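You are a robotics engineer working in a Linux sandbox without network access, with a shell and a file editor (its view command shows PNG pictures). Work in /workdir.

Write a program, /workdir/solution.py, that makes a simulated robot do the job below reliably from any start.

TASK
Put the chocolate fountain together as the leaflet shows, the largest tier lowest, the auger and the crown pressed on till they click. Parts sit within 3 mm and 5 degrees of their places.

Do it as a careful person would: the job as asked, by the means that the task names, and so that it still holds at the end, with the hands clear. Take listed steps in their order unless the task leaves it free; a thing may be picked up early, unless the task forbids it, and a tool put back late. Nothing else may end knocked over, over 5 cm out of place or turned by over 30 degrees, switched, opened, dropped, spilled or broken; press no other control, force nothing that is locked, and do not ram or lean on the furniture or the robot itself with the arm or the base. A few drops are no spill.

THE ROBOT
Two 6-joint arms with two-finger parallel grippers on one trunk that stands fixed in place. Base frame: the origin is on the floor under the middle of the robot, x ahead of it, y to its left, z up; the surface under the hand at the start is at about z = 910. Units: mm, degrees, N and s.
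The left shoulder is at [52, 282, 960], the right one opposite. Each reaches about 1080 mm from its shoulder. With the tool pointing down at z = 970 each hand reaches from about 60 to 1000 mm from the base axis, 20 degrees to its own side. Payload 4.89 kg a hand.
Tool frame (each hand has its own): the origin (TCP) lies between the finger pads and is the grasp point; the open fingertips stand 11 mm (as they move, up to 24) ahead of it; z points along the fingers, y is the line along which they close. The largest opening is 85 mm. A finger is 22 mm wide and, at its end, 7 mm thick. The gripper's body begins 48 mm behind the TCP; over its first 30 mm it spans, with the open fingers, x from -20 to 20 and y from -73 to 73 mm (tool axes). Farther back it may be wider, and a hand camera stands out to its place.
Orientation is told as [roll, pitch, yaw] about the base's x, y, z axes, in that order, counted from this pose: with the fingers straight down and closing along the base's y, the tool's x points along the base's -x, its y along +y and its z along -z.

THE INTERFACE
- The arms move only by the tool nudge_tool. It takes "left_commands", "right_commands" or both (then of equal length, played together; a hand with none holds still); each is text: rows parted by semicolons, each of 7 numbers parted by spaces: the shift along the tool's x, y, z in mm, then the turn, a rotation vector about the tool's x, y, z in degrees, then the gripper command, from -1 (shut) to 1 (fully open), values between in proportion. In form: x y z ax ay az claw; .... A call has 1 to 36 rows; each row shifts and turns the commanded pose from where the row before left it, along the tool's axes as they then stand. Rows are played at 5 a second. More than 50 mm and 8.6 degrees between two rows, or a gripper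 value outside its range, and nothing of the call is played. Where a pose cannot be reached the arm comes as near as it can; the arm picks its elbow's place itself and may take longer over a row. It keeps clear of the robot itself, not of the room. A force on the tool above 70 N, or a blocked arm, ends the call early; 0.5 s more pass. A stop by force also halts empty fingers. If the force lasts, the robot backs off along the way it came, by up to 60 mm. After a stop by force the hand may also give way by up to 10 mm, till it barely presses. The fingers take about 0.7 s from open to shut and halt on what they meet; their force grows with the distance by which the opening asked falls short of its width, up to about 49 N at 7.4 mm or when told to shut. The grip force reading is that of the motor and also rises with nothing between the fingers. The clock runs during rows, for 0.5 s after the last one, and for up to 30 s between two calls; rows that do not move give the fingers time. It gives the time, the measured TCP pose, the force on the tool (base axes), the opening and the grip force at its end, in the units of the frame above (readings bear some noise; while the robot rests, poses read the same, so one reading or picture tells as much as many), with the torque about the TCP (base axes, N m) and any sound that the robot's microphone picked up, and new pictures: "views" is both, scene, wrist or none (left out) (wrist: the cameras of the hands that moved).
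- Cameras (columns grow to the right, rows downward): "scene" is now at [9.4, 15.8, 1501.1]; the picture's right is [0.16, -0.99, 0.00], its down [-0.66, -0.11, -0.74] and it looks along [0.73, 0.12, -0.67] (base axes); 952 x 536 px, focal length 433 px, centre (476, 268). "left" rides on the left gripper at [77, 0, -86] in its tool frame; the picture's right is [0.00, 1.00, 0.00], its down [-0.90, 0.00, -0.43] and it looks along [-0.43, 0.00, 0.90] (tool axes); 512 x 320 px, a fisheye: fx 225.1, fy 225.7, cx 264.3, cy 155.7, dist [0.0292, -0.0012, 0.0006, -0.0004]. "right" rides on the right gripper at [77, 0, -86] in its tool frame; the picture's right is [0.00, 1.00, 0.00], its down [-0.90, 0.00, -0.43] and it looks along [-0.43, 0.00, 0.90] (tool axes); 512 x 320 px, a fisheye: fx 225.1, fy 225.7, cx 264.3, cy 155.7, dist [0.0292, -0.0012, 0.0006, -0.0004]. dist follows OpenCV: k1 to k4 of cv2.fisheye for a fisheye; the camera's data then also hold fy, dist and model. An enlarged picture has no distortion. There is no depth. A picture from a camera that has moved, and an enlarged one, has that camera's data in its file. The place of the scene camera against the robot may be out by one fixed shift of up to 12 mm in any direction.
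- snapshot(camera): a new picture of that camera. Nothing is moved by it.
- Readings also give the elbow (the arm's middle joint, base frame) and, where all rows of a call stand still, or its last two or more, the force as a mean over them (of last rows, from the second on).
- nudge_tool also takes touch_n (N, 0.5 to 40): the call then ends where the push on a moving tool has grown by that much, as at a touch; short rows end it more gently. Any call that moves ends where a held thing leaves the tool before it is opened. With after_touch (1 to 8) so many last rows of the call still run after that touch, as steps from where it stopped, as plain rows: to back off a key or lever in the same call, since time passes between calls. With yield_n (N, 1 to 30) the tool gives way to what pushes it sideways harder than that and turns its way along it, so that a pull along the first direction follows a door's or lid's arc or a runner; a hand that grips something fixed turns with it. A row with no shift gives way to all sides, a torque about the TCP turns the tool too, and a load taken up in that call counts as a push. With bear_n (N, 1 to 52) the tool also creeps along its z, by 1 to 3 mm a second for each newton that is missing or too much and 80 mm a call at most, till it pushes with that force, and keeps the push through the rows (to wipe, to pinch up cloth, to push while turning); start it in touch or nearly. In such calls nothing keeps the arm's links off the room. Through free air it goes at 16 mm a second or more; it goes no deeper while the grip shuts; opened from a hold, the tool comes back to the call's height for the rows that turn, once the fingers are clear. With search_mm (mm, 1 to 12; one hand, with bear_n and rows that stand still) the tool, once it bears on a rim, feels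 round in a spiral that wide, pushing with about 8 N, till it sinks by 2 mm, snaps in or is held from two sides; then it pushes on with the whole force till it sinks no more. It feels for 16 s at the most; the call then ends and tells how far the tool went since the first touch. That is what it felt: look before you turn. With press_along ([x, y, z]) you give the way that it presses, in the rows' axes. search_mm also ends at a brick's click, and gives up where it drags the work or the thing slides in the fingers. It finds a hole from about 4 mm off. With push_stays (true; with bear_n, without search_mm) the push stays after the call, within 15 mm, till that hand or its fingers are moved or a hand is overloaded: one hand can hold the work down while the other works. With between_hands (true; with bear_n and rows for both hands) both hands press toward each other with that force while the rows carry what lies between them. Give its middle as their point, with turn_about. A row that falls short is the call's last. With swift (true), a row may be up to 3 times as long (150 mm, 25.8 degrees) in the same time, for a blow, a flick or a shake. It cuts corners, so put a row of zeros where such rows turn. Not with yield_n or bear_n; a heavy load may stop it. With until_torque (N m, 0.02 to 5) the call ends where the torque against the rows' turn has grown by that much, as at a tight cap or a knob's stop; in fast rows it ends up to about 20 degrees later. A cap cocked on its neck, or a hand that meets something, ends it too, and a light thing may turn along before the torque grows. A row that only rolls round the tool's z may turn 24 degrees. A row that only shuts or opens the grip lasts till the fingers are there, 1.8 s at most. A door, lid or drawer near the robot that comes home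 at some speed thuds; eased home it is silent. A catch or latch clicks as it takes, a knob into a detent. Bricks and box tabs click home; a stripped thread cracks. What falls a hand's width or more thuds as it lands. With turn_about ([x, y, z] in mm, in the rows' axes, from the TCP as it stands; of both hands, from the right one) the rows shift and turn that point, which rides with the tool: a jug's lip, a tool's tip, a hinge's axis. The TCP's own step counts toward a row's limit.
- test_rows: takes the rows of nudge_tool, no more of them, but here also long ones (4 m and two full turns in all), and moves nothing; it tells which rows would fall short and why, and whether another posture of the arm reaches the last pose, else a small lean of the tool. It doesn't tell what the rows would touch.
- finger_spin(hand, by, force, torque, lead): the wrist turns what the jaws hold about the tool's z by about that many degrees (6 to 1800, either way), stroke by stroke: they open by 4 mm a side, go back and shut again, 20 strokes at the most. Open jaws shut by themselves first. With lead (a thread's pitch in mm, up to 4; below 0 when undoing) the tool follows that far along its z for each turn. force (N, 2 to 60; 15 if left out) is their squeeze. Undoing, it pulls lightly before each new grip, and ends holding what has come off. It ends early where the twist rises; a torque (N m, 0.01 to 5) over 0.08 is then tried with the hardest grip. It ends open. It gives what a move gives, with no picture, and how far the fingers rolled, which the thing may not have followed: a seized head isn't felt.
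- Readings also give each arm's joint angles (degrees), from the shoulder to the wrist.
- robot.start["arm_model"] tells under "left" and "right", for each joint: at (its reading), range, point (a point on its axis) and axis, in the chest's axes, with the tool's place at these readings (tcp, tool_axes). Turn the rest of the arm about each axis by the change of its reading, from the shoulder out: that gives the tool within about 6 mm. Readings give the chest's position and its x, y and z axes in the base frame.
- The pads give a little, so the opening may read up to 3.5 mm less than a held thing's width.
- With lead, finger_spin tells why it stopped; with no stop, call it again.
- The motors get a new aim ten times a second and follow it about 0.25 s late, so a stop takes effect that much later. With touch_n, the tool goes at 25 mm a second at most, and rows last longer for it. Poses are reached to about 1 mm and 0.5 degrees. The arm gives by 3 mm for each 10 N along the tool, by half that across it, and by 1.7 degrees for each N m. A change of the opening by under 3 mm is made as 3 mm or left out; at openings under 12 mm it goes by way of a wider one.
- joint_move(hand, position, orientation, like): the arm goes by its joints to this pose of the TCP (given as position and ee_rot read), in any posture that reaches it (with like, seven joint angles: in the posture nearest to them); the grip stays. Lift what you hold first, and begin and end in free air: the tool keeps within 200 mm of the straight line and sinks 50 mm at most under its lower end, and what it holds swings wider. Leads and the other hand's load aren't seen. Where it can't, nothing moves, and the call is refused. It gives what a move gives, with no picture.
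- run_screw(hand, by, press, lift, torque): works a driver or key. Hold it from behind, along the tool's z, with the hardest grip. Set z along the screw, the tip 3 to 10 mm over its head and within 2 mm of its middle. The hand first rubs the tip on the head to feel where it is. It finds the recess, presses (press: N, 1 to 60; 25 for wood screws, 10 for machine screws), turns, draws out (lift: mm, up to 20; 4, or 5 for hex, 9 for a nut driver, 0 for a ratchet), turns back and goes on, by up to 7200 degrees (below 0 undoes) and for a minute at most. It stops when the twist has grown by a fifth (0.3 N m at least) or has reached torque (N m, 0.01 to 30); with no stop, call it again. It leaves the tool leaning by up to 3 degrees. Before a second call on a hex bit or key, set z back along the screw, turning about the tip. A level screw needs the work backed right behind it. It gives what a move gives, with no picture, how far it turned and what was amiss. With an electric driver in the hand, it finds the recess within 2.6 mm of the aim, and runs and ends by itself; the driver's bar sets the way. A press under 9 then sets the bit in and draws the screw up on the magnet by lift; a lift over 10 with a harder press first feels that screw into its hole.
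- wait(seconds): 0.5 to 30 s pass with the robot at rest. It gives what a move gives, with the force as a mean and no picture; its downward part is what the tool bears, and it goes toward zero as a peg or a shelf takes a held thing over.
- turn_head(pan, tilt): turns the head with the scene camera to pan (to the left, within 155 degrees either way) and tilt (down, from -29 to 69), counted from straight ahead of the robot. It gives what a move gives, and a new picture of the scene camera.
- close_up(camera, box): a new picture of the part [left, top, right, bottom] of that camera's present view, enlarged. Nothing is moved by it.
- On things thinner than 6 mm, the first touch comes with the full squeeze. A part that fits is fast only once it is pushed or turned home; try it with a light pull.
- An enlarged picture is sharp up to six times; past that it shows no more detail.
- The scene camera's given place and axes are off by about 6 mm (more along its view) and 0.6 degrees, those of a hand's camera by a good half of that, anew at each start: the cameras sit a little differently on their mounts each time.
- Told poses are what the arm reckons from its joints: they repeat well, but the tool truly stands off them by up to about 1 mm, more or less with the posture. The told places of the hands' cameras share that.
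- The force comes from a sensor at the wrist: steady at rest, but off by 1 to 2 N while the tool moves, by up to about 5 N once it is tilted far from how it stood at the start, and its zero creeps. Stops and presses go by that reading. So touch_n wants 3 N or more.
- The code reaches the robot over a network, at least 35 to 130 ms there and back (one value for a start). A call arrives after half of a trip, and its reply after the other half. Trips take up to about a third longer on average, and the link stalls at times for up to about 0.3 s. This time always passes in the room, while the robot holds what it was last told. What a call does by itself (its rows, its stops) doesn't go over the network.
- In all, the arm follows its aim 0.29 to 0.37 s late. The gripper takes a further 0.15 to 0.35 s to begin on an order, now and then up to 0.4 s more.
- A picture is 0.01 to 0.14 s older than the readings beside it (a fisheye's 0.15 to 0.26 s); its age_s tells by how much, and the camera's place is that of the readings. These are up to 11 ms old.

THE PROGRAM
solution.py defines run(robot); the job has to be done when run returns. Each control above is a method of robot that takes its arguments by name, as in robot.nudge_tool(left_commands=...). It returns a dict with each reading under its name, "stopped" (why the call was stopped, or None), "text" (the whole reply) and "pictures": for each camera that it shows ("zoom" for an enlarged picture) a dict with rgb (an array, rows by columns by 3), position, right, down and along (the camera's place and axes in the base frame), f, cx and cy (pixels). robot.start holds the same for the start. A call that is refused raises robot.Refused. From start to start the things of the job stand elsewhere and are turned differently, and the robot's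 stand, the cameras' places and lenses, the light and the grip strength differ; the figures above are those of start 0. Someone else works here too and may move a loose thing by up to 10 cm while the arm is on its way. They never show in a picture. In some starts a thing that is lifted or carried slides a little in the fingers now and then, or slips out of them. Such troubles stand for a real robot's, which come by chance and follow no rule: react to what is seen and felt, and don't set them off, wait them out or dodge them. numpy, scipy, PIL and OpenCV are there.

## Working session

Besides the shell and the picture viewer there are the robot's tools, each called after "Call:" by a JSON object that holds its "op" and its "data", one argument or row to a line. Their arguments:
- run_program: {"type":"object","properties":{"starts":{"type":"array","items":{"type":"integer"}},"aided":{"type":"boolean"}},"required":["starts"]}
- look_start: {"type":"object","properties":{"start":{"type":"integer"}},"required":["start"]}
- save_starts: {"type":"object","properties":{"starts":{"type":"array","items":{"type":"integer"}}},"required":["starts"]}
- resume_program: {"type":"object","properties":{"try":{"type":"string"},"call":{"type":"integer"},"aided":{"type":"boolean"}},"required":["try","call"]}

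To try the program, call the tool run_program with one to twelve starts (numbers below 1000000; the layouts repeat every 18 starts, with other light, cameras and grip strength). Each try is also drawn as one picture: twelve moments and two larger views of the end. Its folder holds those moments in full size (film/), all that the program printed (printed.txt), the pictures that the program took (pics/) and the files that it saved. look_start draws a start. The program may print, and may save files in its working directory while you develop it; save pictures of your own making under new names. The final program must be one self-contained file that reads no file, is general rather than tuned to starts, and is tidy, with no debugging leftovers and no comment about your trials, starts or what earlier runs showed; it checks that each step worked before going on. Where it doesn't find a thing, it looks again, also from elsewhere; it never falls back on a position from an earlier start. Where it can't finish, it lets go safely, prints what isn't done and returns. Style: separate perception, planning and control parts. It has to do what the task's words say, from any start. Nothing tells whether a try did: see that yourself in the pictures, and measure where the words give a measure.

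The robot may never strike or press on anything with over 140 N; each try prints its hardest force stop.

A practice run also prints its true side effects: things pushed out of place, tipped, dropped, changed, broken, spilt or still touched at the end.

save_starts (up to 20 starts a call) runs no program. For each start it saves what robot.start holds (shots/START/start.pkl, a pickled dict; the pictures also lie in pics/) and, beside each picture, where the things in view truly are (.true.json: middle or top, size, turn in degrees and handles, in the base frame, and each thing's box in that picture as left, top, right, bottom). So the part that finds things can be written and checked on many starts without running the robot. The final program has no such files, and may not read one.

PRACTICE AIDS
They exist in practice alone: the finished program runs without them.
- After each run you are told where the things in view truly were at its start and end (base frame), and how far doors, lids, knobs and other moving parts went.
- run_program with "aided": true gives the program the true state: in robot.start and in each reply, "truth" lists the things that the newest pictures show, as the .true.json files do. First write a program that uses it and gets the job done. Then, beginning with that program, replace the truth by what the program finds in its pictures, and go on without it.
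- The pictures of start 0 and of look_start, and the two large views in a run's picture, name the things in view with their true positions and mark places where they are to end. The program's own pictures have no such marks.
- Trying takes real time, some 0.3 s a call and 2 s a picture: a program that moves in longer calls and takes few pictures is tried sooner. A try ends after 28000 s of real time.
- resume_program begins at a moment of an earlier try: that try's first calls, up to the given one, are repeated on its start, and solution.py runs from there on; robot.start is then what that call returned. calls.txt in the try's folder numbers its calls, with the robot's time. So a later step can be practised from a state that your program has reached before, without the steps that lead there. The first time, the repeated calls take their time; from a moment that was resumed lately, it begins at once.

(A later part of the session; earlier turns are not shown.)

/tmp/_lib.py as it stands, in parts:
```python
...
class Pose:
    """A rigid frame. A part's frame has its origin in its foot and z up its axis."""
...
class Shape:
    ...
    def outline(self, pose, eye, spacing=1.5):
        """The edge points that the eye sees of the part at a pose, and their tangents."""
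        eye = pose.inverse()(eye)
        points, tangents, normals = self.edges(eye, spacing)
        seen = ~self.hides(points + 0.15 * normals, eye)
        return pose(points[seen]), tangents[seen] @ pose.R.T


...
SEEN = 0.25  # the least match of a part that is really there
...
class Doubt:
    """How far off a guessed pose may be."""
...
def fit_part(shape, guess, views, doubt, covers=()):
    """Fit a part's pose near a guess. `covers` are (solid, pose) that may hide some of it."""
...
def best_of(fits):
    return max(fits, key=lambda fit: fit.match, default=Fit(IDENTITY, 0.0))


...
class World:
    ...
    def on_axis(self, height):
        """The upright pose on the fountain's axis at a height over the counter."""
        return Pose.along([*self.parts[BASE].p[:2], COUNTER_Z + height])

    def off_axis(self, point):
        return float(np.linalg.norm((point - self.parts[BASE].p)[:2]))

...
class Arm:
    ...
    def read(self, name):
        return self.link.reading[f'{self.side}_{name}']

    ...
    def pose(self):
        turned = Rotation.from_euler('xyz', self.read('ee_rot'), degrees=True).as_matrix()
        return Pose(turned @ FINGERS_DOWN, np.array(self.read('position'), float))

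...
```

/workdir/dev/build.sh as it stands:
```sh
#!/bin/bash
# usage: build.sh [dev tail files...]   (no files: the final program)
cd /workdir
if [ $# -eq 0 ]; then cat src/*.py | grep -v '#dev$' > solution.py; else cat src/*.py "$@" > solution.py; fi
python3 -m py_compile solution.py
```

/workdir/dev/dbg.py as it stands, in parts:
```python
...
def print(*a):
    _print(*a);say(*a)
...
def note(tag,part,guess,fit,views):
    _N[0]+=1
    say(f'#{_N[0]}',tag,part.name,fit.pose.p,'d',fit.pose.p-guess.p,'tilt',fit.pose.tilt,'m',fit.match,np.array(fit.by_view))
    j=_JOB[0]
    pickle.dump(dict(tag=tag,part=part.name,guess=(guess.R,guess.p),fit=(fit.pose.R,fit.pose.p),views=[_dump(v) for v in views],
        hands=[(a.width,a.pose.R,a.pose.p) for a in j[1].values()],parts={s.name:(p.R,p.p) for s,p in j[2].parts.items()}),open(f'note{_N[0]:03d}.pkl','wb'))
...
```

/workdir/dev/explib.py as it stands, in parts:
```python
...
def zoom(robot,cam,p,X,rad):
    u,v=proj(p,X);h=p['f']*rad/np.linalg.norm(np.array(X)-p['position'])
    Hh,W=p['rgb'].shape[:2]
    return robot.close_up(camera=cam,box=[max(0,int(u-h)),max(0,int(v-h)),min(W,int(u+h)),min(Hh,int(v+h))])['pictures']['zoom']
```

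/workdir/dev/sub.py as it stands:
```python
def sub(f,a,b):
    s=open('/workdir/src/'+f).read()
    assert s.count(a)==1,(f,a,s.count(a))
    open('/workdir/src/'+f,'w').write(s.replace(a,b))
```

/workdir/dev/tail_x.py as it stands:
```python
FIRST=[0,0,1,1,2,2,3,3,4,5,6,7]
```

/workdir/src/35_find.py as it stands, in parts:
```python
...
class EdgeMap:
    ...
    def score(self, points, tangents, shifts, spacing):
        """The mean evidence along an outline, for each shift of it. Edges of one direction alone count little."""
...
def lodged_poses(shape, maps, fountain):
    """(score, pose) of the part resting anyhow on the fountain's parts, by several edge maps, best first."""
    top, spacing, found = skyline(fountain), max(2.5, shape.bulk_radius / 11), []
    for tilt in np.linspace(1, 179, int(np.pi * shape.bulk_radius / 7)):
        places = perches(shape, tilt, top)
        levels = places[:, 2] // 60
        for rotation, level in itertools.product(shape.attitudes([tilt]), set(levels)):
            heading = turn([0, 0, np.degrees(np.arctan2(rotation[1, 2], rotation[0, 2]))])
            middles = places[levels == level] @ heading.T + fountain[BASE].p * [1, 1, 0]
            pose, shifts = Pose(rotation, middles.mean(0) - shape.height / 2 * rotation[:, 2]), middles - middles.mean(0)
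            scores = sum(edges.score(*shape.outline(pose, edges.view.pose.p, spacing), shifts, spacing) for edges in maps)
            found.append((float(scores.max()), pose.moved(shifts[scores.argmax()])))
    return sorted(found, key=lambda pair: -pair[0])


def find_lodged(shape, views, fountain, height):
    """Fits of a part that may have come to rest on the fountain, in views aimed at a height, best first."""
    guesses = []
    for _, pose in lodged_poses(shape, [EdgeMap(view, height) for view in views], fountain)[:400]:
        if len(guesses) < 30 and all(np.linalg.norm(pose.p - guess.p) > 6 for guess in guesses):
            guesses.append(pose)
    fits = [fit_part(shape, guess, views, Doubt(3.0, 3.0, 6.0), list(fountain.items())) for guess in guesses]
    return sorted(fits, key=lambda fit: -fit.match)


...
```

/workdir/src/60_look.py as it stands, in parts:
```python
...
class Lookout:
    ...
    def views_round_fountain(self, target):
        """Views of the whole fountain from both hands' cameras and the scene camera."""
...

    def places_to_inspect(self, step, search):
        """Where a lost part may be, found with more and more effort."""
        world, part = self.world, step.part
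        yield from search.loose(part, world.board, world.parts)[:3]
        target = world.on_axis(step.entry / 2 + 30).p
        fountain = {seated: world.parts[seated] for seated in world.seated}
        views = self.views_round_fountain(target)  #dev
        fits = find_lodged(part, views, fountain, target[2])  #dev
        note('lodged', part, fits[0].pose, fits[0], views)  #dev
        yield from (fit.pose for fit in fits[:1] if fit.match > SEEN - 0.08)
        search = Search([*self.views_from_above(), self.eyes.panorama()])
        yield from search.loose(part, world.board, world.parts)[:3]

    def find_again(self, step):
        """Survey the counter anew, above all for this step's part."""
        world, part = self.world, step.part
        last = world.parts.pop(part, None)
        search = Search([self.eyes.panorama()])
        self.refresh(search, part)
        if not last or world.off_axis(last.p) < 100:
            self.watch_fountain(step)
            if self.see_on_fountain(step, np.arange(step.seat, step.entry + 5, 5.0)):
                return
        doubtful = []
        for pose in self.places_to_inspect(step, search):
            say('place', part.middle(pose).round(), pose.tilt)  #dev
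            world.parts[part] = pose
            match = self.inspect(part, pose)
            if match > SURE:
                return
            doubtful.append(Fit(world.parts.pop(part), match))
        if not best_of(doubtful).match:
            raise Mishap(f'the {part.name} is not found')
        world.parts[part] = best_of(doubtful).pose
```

Call:
{"op": "run_program", "data": {
  "starts": [2074,2075,2076,2079,2080,2081,2082,2084,2086,2087],
  "aided": true
}}

```text
start 2074: the program ran to its end; ended at 959 s after 423 calls; force stops 0; side effects: cf tower was dropped, not set down; cf large was dropped, not set down; cf medium was dropped, not set down; picture: runs/038_start2074/film.png
truly, at the start (base frame, mm): fountain motor base middle [587.0, -269.0, 960.0], turned -90.0 degrees; fountain bowl middle [577.0, -54.0, 941.0], turned -91.0 degrees; fountain tower middle [651.0, 110.0, 1009.0], turned -91.0 degrees; large tier middle [503.0, 115.0, 934.0], turned -78.0 degrees; medium tier middle [537.0, 261.0, 934.0], turned -91.0 degrees; small tier middle [537.0, 430.0, 934.0], turned -42.0 degrees; auger guide middle [664.0, 263.0, 928.0], turned 94.0 degrees; auger middle [653.0, 200.0, 1006.0], turned -91.0 degrees; fountain crown middle [666.0, 380.0, 938.0], turned -72.0 degrees; fountain parts board middle [582.0, 141.0, 922.0], turned -91.0 degrees; orange half middle [770.0, -254.0, 940.0], turned 90.0 degrees
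truly, at the end (base frame, mm): fountain motor base middle [587.0, -269.0, 960.0], turned -90.0 degrees; fountain bowl middle [591.0, -270.0, 1002.0], turned -100.0 degrees; fountain tower middle [591.0, -270.0, 1074.0], turned -65.0 degrees; large tier middle [591.0, -271.0, 1055.0], turned -93.0 degrees; medium tier middle [514.0, -174.0, 925.0], turned 179.0 degrees; small tier middle [537.0, 430.0, 934.0], turned -42.0 degrees; auger guide middle [664.0, 263.0, 928.0], turned 94.0 degrees; auger middle [591.0, -269.0, 1085.0], turned -14.0 degrees; fountain crown middle [666.0, 381.0, 938.0], turned -72.0 degrees; leaflet middle [564.0, -603.0, 1043.0], turned -90.0 degrees
truly, parts that move: baking top drawer slides from 0 (shut) to 355 (open) mm: 0 at the start, 0 to 0 on the way, 0 at the end; mill crank turns from 0 (shut) to 360 (open) degrees: 0 at the start, 0 to 0 on the way, 0 at the end; kitchen scale tare button slides from 0 (shut) to 2 (open) mm: -0 at the start, -0 to -0 on the way, -0 at the end; mixing left drawer slides from 0 (shut) to 355 (open) mm: 0 at the start, 0 to 0 on the way, 0 at the end; press arm turns from -62 (shut) to 0 (open) degrees: -61.8 at the start, -61.8 to -61.8 on the way, -61.8 at the end; baking second drawer slides from 0 (shut) to 355 (open) mm: 0 at the start, 0 to 0 on the way, 0 at the end; grounds drawer slides from 0 (shut) to 80 (open) mm: 0 at the start, 0 to 0 on the way, 0 at the end
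DROP bowl 25 [-10.  22. 125.]
bowl, attempt 1: dropped on purpose
DROP auger 46 [  4.  43. 137.]
auger, attempt 1: dropped on purpose
DROP tower 46 [-21.  42. 287.]
tower, attempt 1: dropped on purpose
DROP large tier 32 [ -7.  32. 287.]
large tier, attempt 1: dropped on purpose
DROP medium tier 25 [-11.  21. 286.]
medium tier, attempt 1: dropped on purpose
medium tier, attempt 2: the grip on the medium tier is not as planned
medium tier, attempt 3: the medium tier is not found
Not done: the medium tier could not be put on. Not in place: medium tier, small tier, guide, crown.

start 2075: the program ran to its end; ended at 558 s after 239 calls; force stops 0; side effects: none; picture: runs/038_start2075/film.png
truly, at the start (base frame, mm): fountain motor base middle [510.0, -374.0, 960.0], turned -92.0 degrees; fountain bowl middle [503.0, -169.0, 941.0], turned -3.0 degrees; fountain tower middle [631.0, -84.0, 1009.0], turned -26.0 degrees; large tier middle [502.0, 35.0, 934.0], turned -89.0 degrees; medium tier middle [492.0, 175.0, 934.0], turned -89.0 degrees; small tier middle [471.0, 314.0, 934.0], turned -165.0 degrees; auger guide middle [588.0, 207.0, 928.0], turned -18.0 degrees; auger middle [611.0, 119.0, 1006.0], turned -89.0 degrees; fountain crown middle [612.0, 303.0, 938.0], turned 73.0 degrees; kitchen scale tare button middle [714.0, -135.0, 929.0], slid to -0.0 (shut 0.0, open 2.0); orange half middle [720.0, -354.0, 940.0], turned 90.0 degrees; dessert spoon middle [789.0, -222.0, 914.0], turned 178.0 degrees; fountain parts board middle [541.0, 58.0, 922.0], turned -89.0 degrees; orange half middle [732.0, -437.0, 940.0], turned 90.0 degrees; serving board middle [730.0, -437.0, 916.0], turned 90.0 degrees; kitchen scale middle [800.0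, -80.0, 919.0], turned -90.0 degrees
truly, at the end (base frame, mm): fountain motor base middle [510.0, -374.0, 960.0], turned -92.0 degrees; fountain bowl middle [514.0, -374.0, 1002.0], turned -17.0 degrees; fountain tower middle [514.0, -375.0, 1074.0], turned -81.0 degrees; large tier middle [520.0, -316.0, 1032.0], turned 45.0 degrees; medium tier middle [492.0, 175.0, 934.0], turned -89.0 degrees; small tier middle [471.0, 314.0, 934.0], turned -165.0 degrees; auger guide middle [588.0, 207.0, 928.0], turned -18.0 degrees; auger middle [514.0, -374.0, 1085.0], turned -113.0 degrees; fountain crown middle [612.0, 303.0, 938.0], turned 73.0 degrees; leaflet middle [522.0, -709.0, 1043.0], turned -87.0 degrees
truly, parts that move: kitchen scale tare button slides from 0 (shut) to 2 (open) mm: -0 at the start, -0 to -0 on the way, -0 at the end; baking top drawer slides from 0 (shut) to 355 (open) mm: 0 at the start, 0 to 0 on the way, 0 at the end; mill crank turns from 0 (shut) to 360 (open) degrees: 0 at the start, 0 to 0 on the way, 0 at the end; press arm turns from -62 (shut) to 0 (open) degrees: -61.8 at the start, -61.8 to -61.8 on the way, -61.8 at the end; mixing left drawer slides from 0 (shut) to 355 (open) mm: 0 at the start, 0 to 0 on the way, 0 at the end; grounds drawer slides from 0 (shut) to 80 (open) mm: 0 at the start, 0 to 0 on the way, 0 at the end
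DROP tower 69 [ 17.  46. 286.]
tower, attempt 1: dropped on purpose
DROP large tier 39 [ -2.  40. 287.]
large tier, attempt 1: dropped on purpose
large tier, attempt 2: no grip found for the large tier
large tier, attempt 3: no grip found for the large tier
Not done: the large tier could not be put on. Not in place: large tier, medium tier, small tier, guide, crown.

start 2076: the program ran to its end; ended at 668 s after 276 calls; force stops 0; side effects: none; picture: runs/038_start2076/film.png
truly, at the start (base frame, mm): fountain motor base middle [500.0, -421.0, 960.0], turned -93.0 degrees; fountain bowl middle [484.0, -210.0, 941.0], turned -90.0 degrees; fountain tower middle [587.0, -55.0, 1009.0], turned -13.0 degrees; large tier middle [444.0, -37.0, 934.0], turned -90.0 degrees; medium tier middle [404.0, 100.0, 934.0], turned -113.0 degrees; small tier middle [392.0, 260.0, 932.0], turned 150.0 degrees; auger guide middle [511.0, 290.0, 919.0], turned -118.0 degrees; auger middle [554.0, 45.0, 1006.0], turned -90.0 degrees; fountain crown middle [588.0, 129.0, 938.0], turned 179.0 degrees; fountain parts board middle [484.0, -15.0, 922.0], turned -90.0 degrees; kitchen scale tare button middle [664.0, -185.0, 929.0], slid to -0.0 (shut 0.0, open 2.0); orange half middle [670.0, -404.0, 940.0], turned 90.0 degrees; cream jug middle [710.0, 92.0, 960.0], turned 150.0 degrees; bean cup middle [677.0, 290.0, 948.0], turned -180.0 degrees; dessert spoon middle [739.0, -272.0, 914.0], turned 178.0 degrees; orange half middle [682.0, -487.0, 940.0], turned 90.0 degrees
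truly, at the end (base frame, mm): fountain motor base middle [500.0, -421.0, 960.0], turned -93.0 degrees; fountain bowl middle [504.0, -422.0, 1002.0], turned -99.0 degrees; fountain tower middle [504.0, -422.0, 1074.0], turned 9.0 degrees; large tier middle [497.0, -363.0, 1033.0], turned 121.0 degrees; medium tier middle [404.0, 100.0, 934.0], turned -113.0 degrees; small tier middle [392.0, 260.0, 932.0], turned 150.0 degrees; auger guide middle [511.0, 290.0, 919.0], turned -118.0 degrees; auger middle [504.0, -421.0, 1085.0], turned -46.0 degrees; fountain crown middle [588.0, 129.0, 938.0], turned 179.0 degrees; leaflet middle [481.0, -731.0, 1043.0], turned -88.0 degrees; orange half middle [670.0, -404.0, 940.0], turned 90.0 degrees; orange half middle [682.0, -487.0, 940.0], turned 90.0 degrees; orange half middle [670.0, -570.0, 940.0], turned 90.0 degrees
truly, parts that move: kitchen scale tare button slides from 0 (shut) to 2 (open) mm: -0 at the start, -0 to -0 on the way, -0 at the end; mill crank turns from 0 (shut) to 360 (open) degrees: 0 at the start, 0 to 0 on the way, 0 at the end; grounds drawer slides from 0 (shut) to 80 (open) mm: 0 at the start, 0 to 0 on the way, 0 at the end; press arm turns from -62 (shut) to 0 (open) degrees: -61.8 at the start, -61.8 to -61.8 on the way, -61.8 at the end; mixing left drawer slides from 0 (shut) to 355 (open) mm: 0 at the start, 0 to 0 on the way, 0 at the end; baking top drawer slides from 0 (shut) to 355 (open) mm: 0 at the start, 0 to 0 on the way, 0 at the end
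DROP auger 7 [  2.   7. 128.]
auger, attempt 1: dropped on purpose
DROP tower 61 [-24.  56. 287.]
tower, attempt 1: dropped on purpose
DROP large tier 56 [ -9.  54. 285.]
large tier, attempt 1: dropped on purpose
large tier, attempt 2: no grip found for the large tier
large tier, attempt 3: no grip found for the large tier
Not done: the large tier could not be put on. Not in place: large tier, medium tier, small tier, guide, crown.

start 2079: the program ran to its end; ended at 475 s after 218 calls; force stops 0; side effects: none; picture: runs/038_start2079/film.png
truly, at the start (base frame, mm): fountain motor base middle [543.0, -327.0, 960.0], turned -90.0 degrees; fountain bowl middle [524.0, -114.0, 941.0], turned -174.0 degrees; fountain tower middle [593.0, 223.0, 1009.0], turned 134.0 degrees; large tier middle [500.0, 65.0, 934.0], turned -91.0 degrees; medium tier middle [495.0, 205.0, 934.0], turned -91.0 degrees; small tier middle [512.0, 339.0, 934.0], turned -37.0 degrees; auger guide middle [605.0, 373.0, 928.0], turned -93.0 degrees; auger middle [612.0, 145.0, 1006.0], turned -91.0 degrees; fountain crown middle [605.0, 315.0, 938.0], turned -91.0 degrees; fountain parts board middle [541.0, 86.0, 922.0], turned -91.0 degrees; orange half middle [720.0, -304.0, 940.0], turned 90.0 degrees
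truly, at the end (base frame, mm): fountain motor base middle [543.0, -327.0, 960.0], turned -90.0 degrees; fountain bowl middle [547.0, -327.0, 1002.0], turned 169.0 degrees; fountain tower middle [546.0, -327.0, 1074.0], turned 85.0 degrees; large tier middle [537.0, -268.0, 1032.0], turned -178.0 degrees; medium tier middle [495.0, 205.0, 934.0], turned -91.0 degrees; small tier middle [512.0, 339.0, 934.0], turned -37.0 degrees; auger guide middle [605.0, 373.0, 928.0], turned -93.0 degrees; auger middle [547.0, -327.0, 1085.0], turned -129.0 degrees; fountain crown middle [605.0, 315.0, 938.0], turned -91.0 degrees; leaflet middle [530.0, -655.0, 1043.0], turned -94.0 degrees
truly, parts that move: baking top drawer slides from 0 (shut) to 355 (open) mm: 0 at the start, 0 to 0 on the way, 0 at the end; mixing left drawer slides from 0 (shut) to 355 (open) mm: 0 at the start, 0 to 0 on the way, 0 at the end; kitchen scale tare button slides from 0 (shut) to 2 (open) mm: -0 at the start, -0 to -0 on the way, -0 at the end; mill crank turns from 0 (shut) to 360 (open) degrees: 0 at the start, 0 to 0 on the way, 0 at the end
bowl, attempt 1: the bowl is not where it was
DROP large tier 27 [ -6.  27. 287.]
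large tier, attempt 1: dropped on purpose
large tier, attempt 2: no grip found for the large tier
large tier, attempt 3: no grip found for the large tier
Not done: the large tier could not be put on. Not in place: large tier, medium tier, small tier, guide, crown.

start 2080: the program ran to its end; ended at 447 s after 203 calls; force stops 0; side effects: none; picture: runs/038_start2080/film.png
truly, at the start (base frame, mm): fountain motor base middle [581.0, -367.0, 960.0], turned 170.0 degrees; fountain bowl middle [547.0, -152.0, 941.0], turned -180.0 degrees; fountain tower middle [626.0, 57.0, 1009.0], turned -158.0 degrees; large tier middle [510.0, 32.0, 934.0], turned -98.0 degrees; medium tier middle [556.0, 186.0, 934.0], turned -72.0 degrees; small tier middle [530.0, 328.0, 934.0], turned -10.0 degrees; auger guide middle [669.0, 162.0, 928.0], turned 89.0 degrees; auger middle [652.0, 109.0, 1006.0], turned -89.0 degrees; fountain crown middle [631.0, 313.0, 938.0], turned -66.0 degrees; fountain parts board middle [582.0, 49.0, 922.0], turned -89.0 degrees; bean cup middle [777.0, 340.0, 948.0], turned -180.0 degrees; cream jug middle [810.0, 142.0, 960.0], turned 150.0 degrees
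truly, at the end (base frame, mm): fountain motor base middle [581.0, -367.0, 960.0], turned 170.0 degrees; fountain bowl middle [581.0, -371.0, 1002.0], turned 171.0 degrees; fountain tower middle [580.0, -371.0, 1074.0], turned 171.0 degrees; large tier middle [567.0, -312.0, 1032.0], turned -177.0 degrees; medium tier middle [556.0, 186.0, 934.0], turned -72.0 degrees; small tier middle [530.0, 328.0, 934.0], turned -10.0 degrees; auger guide middle [669.0, 162.0, 928.0], turned 89.0 degrees; auger middle [580.0, -371.0, 1085.0], turned -130.0 degrees; fountain crown middle [631.0, 313.0, 938.0], turned -66.0 degrees; leaflet middle [560.0, -721.0, 1043.0], turned -89.0 degrees
truly, parts that move: mill crank turns from 0 (shut) to 360 (open) degrees: 0 at the start, 0 to 0 on the way, 0 at the end; kitchen scale tare button slides from 0 (shut) to 2 (open) mm: -0 at the start, -0 to -0 on the way, -0 at the end; mixing left drawer slides from 0 (shut) to 355 (open) mm: 0 at the start, 0 to 0 on the way, 0 at the end; baking top drawer slides from 0 (shut) to 355 (open) mm: 0 at the start, 0 to 0 on the way, 0 at the end; grounds drawer slides from 0 (shut) to 80 (open) mm: 0 at the start, 0 to 0 on the way, 0 at the end
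DROP tower 15 [ -5.  14. 290.]
tower, attempt 1: dropped on purpose
DROP large tier 56 [-11.  56. 286.]
large tier, attempt 1: dropped on purpose
large tier, attempt 2: no grip found for the large tier
large tier, attempt 3: no grip found for the large tier
Not done: the large tier could not be put on. Not in place: large tier, medium tier, small tier, guide, crown.

start 2081: the program ran to its end; ended at 988 s after 454 calls; force stops 0; side effects: none; picture: runs/038_start2081/film.png
truly, at the start (base frame, mm): fountain motor base middle [573.0, -378.0, 960.0], turned -90.0 degrees; fountain bowl middle [560.0, -194.0, 941.0], turned 87.0 degrees; fountain tower middle [684.0, -67.0, 1009.0], turned -103.0 degrees; large tier middle [544.0, 13.0, 934.0], turned -90.0 degrees; medium tier middle [557.0, 150.0, 934.0], turned 106.0 degrees; small tier middle [495.0, 336.0, 931.0], turned 20.0 degrees; auger guide middle [702.0, 13.0, 923.0], turned 84.0 degrees; auger middle [654.0, 95.0, 1006.0], turned -90.0 degrees; fountain crown middle [632.0, 303.0, 938.0], turned 83.0 degrees; orange half middle [770.0, -354.0, 940.0], turned 90.0 degrees; kitchen scale tare button middle [764.0, -135.0, 929.0], slid to -0.0 (shut 0.0, open 2.0); orange half middle [782.0, -437.0, 940.0], turned 90.0 degrees; serving board middle [780.0, -437.0, 916.0], turned 90.0 degrees; fountain parts board middle [584.0, 35.0, 922.0], turned -90.0 degrees; dessert spoon middle [839.0, -221.0, 914.0], turned 178.0 degrees; orange half middle [770.0, -520.0, 940.0], turned 90.0 degrees
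truly, at the end (base frame, mm): fountain motor base middle [573.0, -378.0, 960.0], turned -90.0 degrees; fountain bowl middle [577.0, -378.0, 1002.0], turned 75.0 degrees; fountain tower middle [577.0, -378.0, 1074.0], turned -105.0 degrees; large tier middle [577.0, -377.0, 1055.0], turned -151.0 degrees; medium tier middle [577.0, -378.0, 1091.0], turned 74.0 degrees; small tier middle [577.0, -378.0, 1125.0], turned -64.0 degrees; auger guide middle [578.0, -378.0, 1166.0], turned -42.0 degrees; auger middle [578.0, -378.0, 1085.0], turned -114.0 degrees; fountain crown middle [577.0, -378.0, 1171.0], turned 69.0 degrees; leaflet middle [581.0, -718.0, 1043.0], turned -91.0 degrees
truly, parts that move: kitchen scale tare button slides from 0 (shut) to 2 (open) mm: -0 at the start, -0 to -0 on the way, -0 at the end; mill crank turns from 0 (shut) to 360 (open) degrees: 0 at the start, 0 to 0 on the way, 0 at the end; mixing left drawer slides from 0 (shut) to 355 (open) mm: 0 at the start, 0 to 0 on the way, 0 at the end; baking top drawer slides from 0 (shut) to 355 (open) mm: 0 at the start, 0 to 0 on the way, 0 at the end; baking second drawer slides from 0 (shut) to 355 (open) mm: 0 at the start, 0 to 0 on the way, 0 at the end; grounds drawer slides from 0 (shut) to 80 (open) mm: 0 at the start, 0 to 0 on the way, 0 at the end
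bowl, attempt 1: the bowl slipped from the fingers
medium tier, attempt 1: the medium tier slipped from the fingers
guide, attempt 1: the guide slipped from the fingers
crown, attempt 1: the crown slipped from the fingers
The fountain is put together.

start 2082: the program ran to its end; ended at 719 s after 309 calls; force stops 0; side effects: cf guide on the floor; picture: runs/038_start2082/film.png
truly, at the start (base frame, mm): fountain motor base middle [603.0, -416.0, 960.0], turned 166.0 degrees; fountain bowl middle [624.0, -218.0, 941.0], turned 98.0 degrees; fountain tower middle [659.0, -87.0, 1009.0], turned 72.0 degrees; large tier middle [516.0, -40.0, 934.0], turned 93.0 degrees; medium tier middle [536.0, 103.0, 934.0], turned -90.0 degrees; small tier middle [498.0, 266.0, 932.0], turned 135.0 degrees; auger guide middle [637.0, 112.0, 928.0], turned -68.0 degrees; auger middle [654.0, 45.0, 1006.0], turned -90.0 degrees; fountain crown middle [659.0, 224.0, 938.0], turned 115.0 degrees; fountain parts board middle [584.0, -15.0, 922.0], turned -90.0 degrees; orange half middle [770.0, -404.0, 940.0], turned 90.0 degrees; cream jug middle [810.0, 92.0, 960.0], turned 150.0 degrees; bean cup middle [777.0, 290.0, 948.0], turned -180.0 degrees
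truly, at the end (base frame, mm): fountain motor base middle [603.0, -416.0, 960.0], turned 166.0 degrees; fountain bowl middle [601.0, -419.0, 1002.0], turned 105.0 degrees; fountain tower middle [601.0, -419.0, 1074.0], turned 57.0 degrees; large tier middle [601.0, -419.0, 1055.0], turned 93.0 degrees; medium tier middle [601.0, -419.0, 1091.0], turned -135.0 degrees; small tier middle [601.0, -419.0, 1125.0], turned 59.0 degrees; auger guide middle [23.0, 573.0, 9.0], turned 167.0 degrees; auger middle [602.0, -420.0, 1085.0], turned -124.0 degrees; fountain crown middle [659.0, 224.0, 938.0], turned 115.0 degrees
truly, parts that move: kitchen scale tare button slides from 0 (shut) to 2 (open) mm: -0 at the start, -0 to -0 on the way, -0 at the end; mixing left drawer slides from 0 (shut) to 355 (open) mm: 0 at the start, 0 to 0 on the way, 0 at the end; baking top drawer slides from 0 (shut) to 355 (open) mm: 0 at the start, 0 to 0 on the way, 0 at the end; baking second drawer slides from 0 (shut) to 355 (open) mm: 0 at the start, 0 to 0 on the way, 0 at the end; press arm turns from -62 (shut) to 0 (open) degrees: -61.8 at the start, -61.8 to -61.8 on the way, -61.8 at the end; mill crank turns from 0 (shut) to 360 (open) degrees: 0 at the start, 0 to 0 on the way, 0 at the end; grounds drawer slides from 0 (shut) to 80 (open) mm: 0 at the start, 0 to 0 on the way, 0 at the end
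DROP guide 16 [ -5.  14. 285.]
guide, attempt 1: dropped on purpose
guide, attempt 2: the guide is not found
guide, attempt 3: the guide is not found
Not done: the guide could not be put on. Not in place: guide, crown.

start 2084: the program ran to its end; ended at 1145 s after 449 calls; force stops 0; side effects: cf crown on the floor; picture: runs/038_start2084/film.png
truly, at the start (base frame, mm): fountain motor base middle [533.0, -282.0, 960.0], turned 88.0 degrees; fountain bowl middle [567.0, -68.0, 941.0], turned -100.0 degrees; fountain tower middle [593.0, 100.0, 1009.0], turned -90.0 degrees; large tier middle [483.0, 107.0, 934.0], turned -90.0 degrees; medium tier middle [448.0, 251.0, 934.0], turned 111.0 degrees; small tier middle [445.0, 389.0, 934.0], turned 148.0 degrees; auger guide middle [594.0, 244.0, 928.0], turned -108.0 degrees; auger middle [592.0, 190.0, 1006.0], turned -90.0 degrees; fountain crown middle [602.0, 333.0, 938.0], turned -132.0 degrees; fountain parts board middle [523.0, 129.0, 922.0], turned -90.0 degrees; kitchen scale tare button middle [714.0, -85.0, 929.0], slid to -0.0 (shut 0.0, open 2.0); cream jug middle [760.0, 192.0, 960.0], turned 150.0 degrees; bean cup middle [727.0, 390.0, 948.0], turned -180.0 degrees; orange half middle [720.0, -304.0, 940.0], turned 90.0 degrees; dessert spoon middle [789.0, -172.0, 914.0], turned 178.0 degrees; kitchen scale middle [800.0, -30.0, 919.0], turned -90.0 degrees
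truly, at the end (base frame, mm): fountain motor base middle [532.0, -282.0, 960.0], turned 88.0 degrees; fountain bowl middle [528.0, -282.0, 1002.0], turned -115.0 degrees; fountain tower middle [529.0, -281.0, 1074.0], turned -118.0 degrees; large tier middle [528.0, -281.0, 1055.0], turned -164.0 degrees; medium tier middle [528.0, -281.0, 1091.0], turned 36.0 degrees; small tier middle [529.0, -281.0, 1125.0], turned -7.0 degrees; auger guide middle [529.0, -282.0, 1166.0], turned 16.0 degrees; auger middle [528.0, -282.0, 1085.0], turned -143.0 degrees; fountain crown middle [-164.0, -354.0, 22.0], turned -4.0 degrees; leaflet middle [539.0, -646.0, 1043.0], turned -89.0 degrees
truly, parts that move: kitchen scale tare button slides from 0 (shut) to 2 (open) mm: -0 at the start, -0 to -0 on the way, -0 at the end; baking top drawer slides from 0 (shut) to 355 (open) mm: 0 at the start, 0 to 0 on the way, 0 at the end; mill crank turns from 0 (shut) to 360 (open) degrees: 0 at the start, 0 to 0 on the way, 0 at the end; mixing left drawer slides from 0 (shut) to 355 (open) mm: 0 at the start, 0 to 0 on the way, 0 at the end; baking second drawer slides from 0 (shut) to 355 (open) mm: 0 at the start, 0 to 0 on the way, 0 at the end; grounds drawer slides from 0 (shut) to 80 (open) mm: 0 at the start, 0 to 0 on the way, 0 at the end; press arm turns from -62 (shut) to 0 (open) degrees: -61.8 at the start, -61.8 to -61.8 on the way, -61.8 at the end
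DROP small tier 17 [ -8.  16. 287.]
small tier, attempt 1: dropped on purpose
DROP guide 26 [ -9.  26. 286.]
guide, attempt 1: dropped on purpose
DROP crown 40 [-16.  35. 287.]
crown, attempt 1: dropped on purpose
crown, attempt 2: the crown is not found
crown, attempt 3: the crown is not found
Not done: the crown could not be put on. Not in place: crown.

start 2086: the program ran to its end; ended at 829 s after 394 calls; force stops 0; side effects: none; picture: runs/038_start2086/film.png
truly, at the start (base frame, mm): fountain motor base middle [536.0, -387.0, 960.0], turned 92.0 degrees; fountain bowl middle [540.0, -144.0, 941.0], turned -88.0 degrees; fountain tower middle [596.0, -27.0, 1009.0], turned 5.0 degrees; large tier middle [452.0, 29.0, 934.0], turned 177.0 degrees; medium tier middle [478.0, 166.0, 934.0], turned -88.0 degrees; small tier middle [465.0, 322.0, 934.0], turned 179.0 degrees; auger guide middle [601.0, 159.0, 928.0], turned 122.0 degrees; auger middle [599.0, 114.0, 1006.0], turned -88.0 degrees; fountain crown middle [609.0, 326.0, 938.0], turned -10.0 degrees; kitchen scale tare button middle [714.0, -135.0, 929.0], slid to -0.0 (shut 0.0, open 2.0); orange half middle [720.0, -354.0, 940.0], turned 90.0 degrees; fountain parts board middle [531.0, 51.0, 922.0], turned -88.0 degrees; dessert spoon middle [789.0, -222.0, 914.0], turned 178.0 degrees; kitchen scale middle [800.0, -80.0, 919.0], turned -90.0 degrees; orange half middle [732.0, -437.0, 940.0], turned 90.0 degrees; serving board middle [730.0, -437.0, 916.0], turned 90.0 degrees
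truly, at the end (base frame, mm): fountain motor base middle [536.0, -387.0, 960.0], turned 92.0 degrees; fountain bowl middle [532.0, -388.0, 1002.0], turned -106.0 degrees; fountain tower middle [532.0, -388.0, 1074.0], turned -24.0 degrees; large tier middle [532.0, -388.0, 1055.0], turned 170.0 degrees; medium tier middle [532.0, -388.0, 1091.0], turned -114.0 degrees; small tier middle [475.0, -269.0, 925.0], turned -73.0 degrees; auger guide middle [601.0, 159.0, 928.0], turned 122.0 degrees; auger middle [531.0, -387.0, 1085.0], turned -112.0 degrees; fountain crown middle [609.0, 326.0, 938.0], turned -10.0 degrees; leaflet middle [525.0, -726.0, 1043.0], turned -92.0 degrees
truly, parts that move: kitchen scale tare button slides from 0 (shut) to 2 (open) mm: -0 at the start, -0 to -0 on the way, -0 at the end; baking top drawer slides from 0 (shut) to 355 (open) mm: 0 at the start, 0 to 0 on the way, 0 at the end; press arm turns from -62 (shut) to 0 (open) degrees: -61.8 at the start, -61.8 to -61.8 on the way, -61.8 at the end; mixing left drawer slides from 0 (shut) to 355 (open) mm: 0 at the start, 0 to 0 on the way, 0 at the end; baking second drawer slides from 0 (shut) to 355 (open) mm: 0 at the start, 0 to 0 on the way, 0 at the end; mill crank turns from 0 (shut) to 360 (open) degrees: 0 at the start, 0 to 0 on the way, 0 at the end; grounds drawer slides from 0 (shut) to 80 (open) mm: 0 at the start, 0 to 0 on the way, 0 at the end
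DROP large tier 36 [ -6.  35. 287.]
large tier, attempt 1: dropped on purpose
DROP medium tier 8 [ -5.   6. 286.]
medium tier, attempt 1: dropped on purpose
DROP small tier 51 [-24.  45. 286.]
small tier, attempt 1: dropped on purpose
small tier, attempt 2: the small tier is not found
small tier, attempt 3: the small tier is not found
Not done: the small tier could not be put on. Not in place: small tier, guide, crown.

start 2087: the program ran to its end; ended at 1058 s after 475 calls; force stops 0; side effects: cf guide on the floor; picture: runs/038_start2087/film.png
truly, at the start (base frame, mm): fountain motor base middle [673.0, -281.0, 960.0], turned -85.0 degrees; fountain bowl middle [701.0, -66.0, 941.0], turned 46.0 degrees; fountain tower middle [762.0, 138.0, 1009.0], turned -16.0 degrees; large tier middle [625.0, 130.0, 934.0], turned -5.0 degrees; medium tier middle [623.0, 258.0, 934.0], turned -89.0 degrees; small tier middle [627.0, 394.0, 934.0], turned 93.0 degrees; auger guide middle [719.0, 310.0, 928.0], turned -57.0 degrees; auger middle [742.0, 201.0, 1006.0], turned -89.0 degrees; fountain crown middle [726.0, 445.0, 934.0], turned 17.0 degrees; fountain parts board middle [673.0, 140.0, 922.0], turned -89.0 degrees
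truly, at the end (base frame, mm): fountain motor base middle [673.0, -281.0, 960.0], turned -85.0 degrees; fountain bowl middle [677.0, -281.0, 1002.0], turned 32.0 degrees; fountain tower middle [677.0, -281.0, 1074.0], turned -47.0 degrees; large tier middle [677.0, -282.0, 1055.0], turned -142.0 degrees; medium tier middle [678.0, -281.0, 1091.0], turned 22.0 degrees; small tier middle [677.0, -281.0, 1125.0], turned 175.0 degrees; auger guide middle [-13.0, 503.0, 15.0], turned 176.0 degrees; auger middle [677.0, -281.0, 1085.0], turned -87.0 degrees; fountain crown middle [726.0, 445.0, 934.0], turned 17.0 degrees; leaflet middle [682.0, -637.0, 1043.0], turned -89.0 degrees
truly, parts that move: kitchen scale tare button slides from 0 (shut) to 2 (open) mm: -0 at the start, -0 to -0 on the way, -0 at the end; mixing left drawer slides from 0 (shut) to 355 (open) mm: 0 at the start, 0 to 0 on the way, 0 at the end; baking top drawer slides from 0 (shut) to 355 (open) mm: 0 at the start, 0 to 0 on the way, 0 at the end; mill crank turns from 0 (shut) to 360 (open) degrees: 0 at the start, 0 to 0 on the way, 0 at the end; grounds drawer slides from 0 (shut) to 80 (open) mm: 0 at the start, 0 to 0 on the way, 0 at the end; baking second drawer slides from 0 (shut) to 355 (open) mm: 0 at the start, 0 to 0 on the way, 0 at the end
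DROP large tier 6 [ -1.   5. 287.]
large tier, attempt 1: dropped on purpose
DROP medium tier 15 [ -5.  15. 289.]
medium tier, attempt 1: dropped on purpose
DROP small tier 17 [ -5.  15. 286.]
small tier, attempt 1: dropped on purpose
DROP guide 14 [ -6.  12. 287.]
guide, attempt 1: dropped on purpose
guide, attempt 2: the guide is not found
guide, attempt 3: the right hand did not get there (None)
Not done: the guide could not be put on. Not in place: guide, crown.
```

```bash
cd /workdir; for d in runs/038_*; do echo "## $d"; grep -E "TRUE|lodged" $d/log.txt | cut -c1-150 | uniq -f1; done
```

```text
## runs/038_start2074
[49] TRUE bowl [-93.64  83.83  37.  ] 23
[108] TRUE auger [-116.24  202.08   20.  ] 90
[186] TRUE tower [-14.59  29.95 178.  ] 2
[205] #20 lodged tower [ 574.99 -241.24  997.68] d [0. 0. 0.] tilt 1.88 m 0.54 [0.44 0.58 0.51]
[253] TRUE large tier [-43.26 203.05  24.  ] 0
[309] TRUE medium tier [-77.22  95.82  15.  ] 180
[339] #39 lodged medium tier [ 614.73 -272.65 1196.98] d [0. 0. 0.] tilt 126.23 m 0.16 [0.14 0.16 0.15]
[375] TRUE medium tier [-77.22  95.82  15.  ] 180
[399] #48 lodged medium tier [ 614.32 -273.91 1196.23] d [0. 0. 0.] tilt 126.17 m 0.16 [0.13 0.16 0.15]
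## runs/038_start2075
[99] TRUE tower [ 15.7   29.81 178.  ] 5
[123] #12 lodged tower [ 523.08 -342.07  997.87] d [0. 0. 0.] tilt 6.30 m 0.43 [0.33 0.3  0.53]
[170] TRUE large tier [  4.7   58.34 122.  ] 116
[197] #24 lodged large tier [ 518.47 -328.6  1039.18] d [0. 0. 0.] tilt 115.63 m 0.46 [0.19 0.55 0.48]
[205] TRUE large tier [  4.7   58.34 122.  ] 116
[232] #31 lodged large tier [ 517.93 -328.82 1039.79] d [0. 0. 0.] tilt 115.08 m 0.44 [0.43 0.54 0.19]
## runs/038_start2076
[73] TRUE auger [191.26 124.48  13.  ] 92
[149] TRUE tower [-14.61  35.91 198.  ] 13
[168] #17 lodged tower [ 480.14 -368.79 1021.05] d [0. 0. 0.] tilt 12.62 m 0.55 [0.47 0.58 0.52]
[215] TRUE large tier [ -6.58  58.2  123.  ] 115
[238] #27 lodged large tier [ 498.43 -376.93 1039.78] d [0. 0. 0.] tilt 114.53 m 0.50 [0.37 0.51 0.51]
[246] TRUE large tier [ -6.58  58.2  123.  ] 115
[269] #32 lodged large tier [ 498.3  -376.78 1039.87] d [0. 0. 0.] tilt 114.47 m 0.52 [0.41 0.51 0.51]
## runs/038_start2079
[40] TRUE bowl [  5.05 258.83  31.  ] 0
[143] TRUE large tier [ -9.9   59.38 122.  ] 115
[173] #21 lodged large tier [ 538.33 -282.79 1039.64] d [0. 0. 0.] tilt 115.32 m 0.47 [0.2  0.51 0.54]
[181] TRUE large tier [ -9.9   59.38 122.  ] 115
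[211] #28 lodged large tier [ 540.52 -282.56 1039.91] d [0. 0. 0.] tilt 115.39 m 0.40 [0.14 0.51 0.4 ]
## runs/038_start2080
[98] TRUE tower [ -0.57  -0.64 164.  ] 0
[130] TRUE large tier [-14.57  59.36 122.  ] 116
[160] #17 lodged large tier [ 570.11 -324.44 1039.12] d [0. 0. 0.] tilt 116.01 m 0.51 [0.37 0.49 0.54]
[169] TRUE large tier [-14.57  59.36 122.  ] 116
[195] #24 lodged large tier [ 569.99 -324.45 1039.06] d [0. 0. 0.] tilt 116.00 m 0.51 [0.38 0.48 0.55]
## runs/038_start2081
[47] TRUE bowl [-17.79 182.81  31.  ] 0
[194] TRUE medium tier [-29.22 353.24  24.  ] 0
[221] #28 lodged medium tier [ 535.56 -401.68 1093.74] d [0. 0. 0.] tilt 76.62 m 0.17 [0.1  0.26 0.08]
[341] TRUE guide [-31.77 363.01  18.  ] 0
[407] TRUE crown [ 11.1  105.74  24.  ] 18
## runs/038_start2082
[205] TRUE guide [-578.61  992.22 -901.  ] 180
[230] #31 lodged guide [ 639.17 -403.22 1136.88] d [0. 0. 0.] tilt 122.16 m 0.23 [0.13 0.25]
[258] TRUE guide [-578.61  992.22 -901.  ] 180
[282] #40 lodged guide [ 656.53 -395.49 1077.05] d [0. 0. 0.] tilt 3.00 m 0.23 [0.   0.23]
## runs/038_start2084
[179] TRUE small tier [-21.56 195.71  24.  ] 0
[238] TRUE guide [ 35.58 263.2   24.  ] 90
[325] TRUE crown [-692.9   -73.62 -888.  ] 77
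[359] #43 lodged crown [ 614.83 -283.92 1081.66] d [0. 0. 0.] tilt 108.07 m 0.20 [0.23 0.14 0.14]
[392] TRUE crown [-692.9   -73.62 -888.  ] 77
[419] #51 lodged crown [ 615.44 -281.77 1075.04] d [0. 0. 0.] tilt 102.95 m 0.21 [0.23 0.25 0.1 ]
## runs/038_start2086
[131] TRUE large tier [-44.68 227.09  24.  ] 0
[192] TRUE medium tier [ -2.78   2.98 245.  ] 56
[224] #25 lodged medium tier [ 537.52 -392.96 1146.09] d [0. 0. 0.] tilt 56.17 m 0.50 [0.6  0.62 0.25]
[272] TRUE small tier [-56.84 119.36  15.  ] 180
[304] #37 lodged small tier [ 615.24 -413.97  946.3 ] d [0. 0. 0.] tilt 83.25 m 0.33 [0.33 0.   0.  ]
[335] TRUE small tier [-56.84 119.36  15.  ] 180
[365] #46 lodged small tier [ 615.48 -413.79  946.21] d [0. 0. 0.] tilt 82.63 m 0.31 [0.31 0.   0.  ]
## runs/038_start2087
[128] TRUE large tier [ -0.26   0.21 241.  ] 55
[161] #20 lodged large tier [ 680.55 -290.71 1142.08] d [0. 0. 0.] tilt 54.76 m 0.44 [0.19 0.42 0.64]
[209] TRUE medium tier [ -1.38   3.08 245.  ] 57
[240] #32 lodged medium tier [ 680.33 -288.21 1146.17] d [0. 0. 0.] tilt 57.22 m 0.44 [0.14 0.43 0.68]
[291] TRUE small tier [ 29.3  120.69  22.  ] 12
[358] TRUE guide [-688.31  782.46 -895.  ] 90
[392] #55 lodged guide [ 710.46 -287.63 1137.95] d [0. 0. 0.] tilt 63.85 m 0.22 [0.16 0.19 0.25]
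[422] TRUE guide [-688.31  782.46 -895.  ] 90
[454] #64 lodged guide [ 725.4  -262.55 1130.67] d [0. 0. 0.] tilt 116.18 m 0.20 [0.18 0.27 0.13]
```

```bash
cd /workdir && cat > /tmp/e5.py <<'EOF'
exec(open('/workdir/dev/sub.py').read())
sub('35_find.py','''            pose, shifts = Pose(rotation, middles.mean(0) - shape.height / 2 * rotation[:, 2]), middles - middles.mean(0)
            scores = sum(edges.score(*shape.outline(pose, edges.view.pose.p, spacing), shifts, spacing) for edges in maps)
''','''            pose = Pose(rotation, middles.mean(0) - shape.height / 2 * rotation[:, 2])
            shifts = middles - middles.mean(0)
            scores = sum(edges.score(*shape.outline(pose, edges.view.pose.p, spacing), shifts, spacing)
                         for edges in maps)
''')
sub('35_find.py','''    """Fits of a part that may have come to rest on the fountain, in views aimed at a height, best first."""
''','''    """The best fit of a part that may have come to rest on the fountain, in views aimed at a height."""
''')
sub('35_find.py','''    fits = [fit_part(shape, guess, views, Doubt(3.0, 3.0, 6.0), list(fountain.items())) for guess in guesses]
    return sorted(fits, key=lambda fit: -fit.match)
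''','''    return best_of(fit_part(shape, guess, views, Doubt(3.0, 3.0, 6.0), fountain.items()) for guess in guesses)
''')
sub('60_look.py','''    def places_to_inspect(self, step, search):
''','''    def places_to_inspect(self, step, search, by_fountain):
''')
sub('60_look.py','''        target = world.on_axis(step.entry / 2 + 30).p
        fountain = {seated: world.parts[seated] for seated in world.seated}
        views = self.views_round_fountain(target)  #dev
        fits = find_lodged(part, views, fountain, target[2])  #dev
        note('lodged', part, fits[0].pose, fits[0], views)  #dev
        yield from (fit.pose for fit in fits[:1] if fit.match > SEEN - 0.08)
''','''        if by_fountain:
            target = world.on_axis(step.entry / 2 + 30).p
            views = self.views_round_fountain(target)
            fit = find_lodged(part, views, {seated: world.parts[seated] for seated in world.seated}, target[2])
            note('lodged', part, fit.pose, fit, views)  #dev
            if fit.match > SEEN:
                yield fit.pose
''')
sub('60_look.py','''        if not last or world.off_axis(last.p) < 100:
''','''        by_fountain = not last or world.off_axis(last.p) < 100
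        if by_fountain:
''')
sub('60_look.py','''self.places_to_inspect(step, search):''','''self.places_to_inspect(step, search, by_fountain):''')
EOF
python3 /tmp/e5.py; sed -n '/def views_from_above/,$p' src/60_look.py; dev/build.sh dev/dbg.py; grep -B14 "did not get there" runs/038_start2087/log.txt | cut -c1-150 | tail -8
python3 - <<'EOF'
import json,glob
L=[]
for f in sorted(glob.glob('/workdir/runs/037_start3009/pics/*zoom.json')):
    d=json.load(open(f));p=[round(x) for x in d['position']]
    if p[2]<1300 and p[0]>600 and -150<p[1]<200: L.append(f[-13:-10]+str(p))
print(*L[:16])
EOF
```

```text
    def views_from_above(self):
        """Views of the counter from both hands' cameras."""
        views = []
        for side in SIDE_SIGN:
            self.mover.park(other(side))
            target, poses = calibration_poses(side)
            self.mover.go(side, poses[2])
            views.append(self.eyes.close_up(side, target, 260))
            self.mover.park(side)
        return views

    def views_round_fountain(self, target):
        """Views of the whole fountain from both hands' cameras and the scene camera."""
        views = []
        for side, yaws in (('left', (-90, -70, -110)), ('right', (30, 0, 60, -30))):
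            looks = [(distance, yaw, slant) for slant in (42, 30, 15) for distance in (380, 320) for yaw in yaws]
            pose = plan_view(self.world, side, target, looks, [parked_pose(other(side))])[1]
            if pose:
                self.mover.park(other(side))
                self.arms[side].open_wide()
                self.mover.go(side, pose)
                views += self.eyes.close_ups([side], target, 170)
                self.mover.park(side)
        return views + self.eyes.close_ups(['scene'], target, 170)

    def places_to_inspect(self, step, search, by_fountain):
        """Where a lost part may be, found with more and more effort."""
        world, part = self.world, step.part
        yield from search.loose(part, world.board, world.parts)[:3]
        if by_fountain:
            target = world.on_axis(step.entry / 2 + 30).p
            views = self.views_round_fountain(target)
            fit = find_lodged(part, views, {seated: world.parts[seated] for seated in world.seated}, target[2])
            note('lodged', part, fit.pose, fit, views)  #dev
            if fit.match > SEEN:
                yield fit.pose
        search = Search([*self.views_from_above(), self.eyes.panorama()])
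        yield from search.loose(part, world.board, world.parts)[:3]

    def find_again(self, step):
        """Survey the counter anew, above all for this step's part."""
        world, part = self.world, step.part
        last = world.parts.pop(part, None)
        search = Search([self.eyes.panorama()])
        self.refresh(search, part)
        by_fountain = not last or world.off_axis(last.p) < 100
        if by_fountain:
            self.watch_fountain(step)
            if self.see_on_fountain(step, np.arange(step.seat, step.entry + 5, 5.0)):
                return
        doubtful = []
        for pose in self.places_to_inspect(step, search, by_fountain):
            say('place', part.middle(pose).round(), pose.tilt)  #dev
            world.parts[part] = pose
            match = self.inspect(part, pose)
            if match > SURE:
                return
            doubtful.append(Fit(world.parts.pop(part), match))
        if not best_of(doubtful).match:
            raise Mishap(f'the {part.name} is not found')
        world.parts[part] = best_of(doubtful).pose
[442] #62 confirm guide [929.88 495.19 941.62] d [ 2.34  0.76 -1.56] tilt 90.11 m 0.13 [0.06 0.21]
[442] place [866.  21. 922.] 165.86
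[446] #63 confirm guide [867.    22.49 929.82] d [ 0.25 -0.55 -1.36] tilt 159.09 m 0.16 [0.12 0.18]
[454] #64 lodged guide [ 725.4  -262.55 1130.67] d [0. 0. 0.] tilt 116.18 m 0.20 [0.18 0.27 0.13]
[454] place [ 717. -263. 1127.] 116.18
[457] #65 confirm guide [ 727.1  -259.39 1127.92] d [ 1.7   3.16 -2.75] tilt 91.88 m 0.23 [0.3  0.13]
[472] place [545. 419. 945.] 82.29
[473] guide, attempt 3: the right hand did not get there (None)
128[601, 33, 1100] 198[620, 32, 1121] 211[640, 31, 1111] 214[616, 30, 1126] 235[621, 30, 1125] 246[639, 30, 1109] 250[616, 30, 1126] 267[619, 31, 1123] 273[620, 32, 1121] 278[742, 34, 1113] 282[621, 32, 1121]
```

```bash
cd /workdir && for d in runs/038_*; do grep -A12 TRUE $d/log.txt | grep " see " | awk '{for(i=1;i<=NF;i++) if($i=="m") printf "%s:%s ", $4, $(i+1)}'; done; echo; echo "STEPS=STEPS[:3]" > dev/tail_x.py; dev/build.sh dev/dbg.py dev/tail_x.py
```

```text
bowl:0.10 auger:0.07 tower:0.17 large:0.14 medium:0.13 tower:0.16 large:0.11 large:0.12 auger:0.07 tower:0.16 large:0.13 large:0.13 large:0.12 large:0.12 tower:0.46 tower:0.46 large:0.13 large:0.12 guide:0.20 guide:0.19 small:0.10 guide:0.19 crown:0.15 crown:0.13 large:0.13 medium:0.10 small:0.13 small:0.12 large:0.12 medium:0.12 small:0.15 guide:0.21 guide:0.21 
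```

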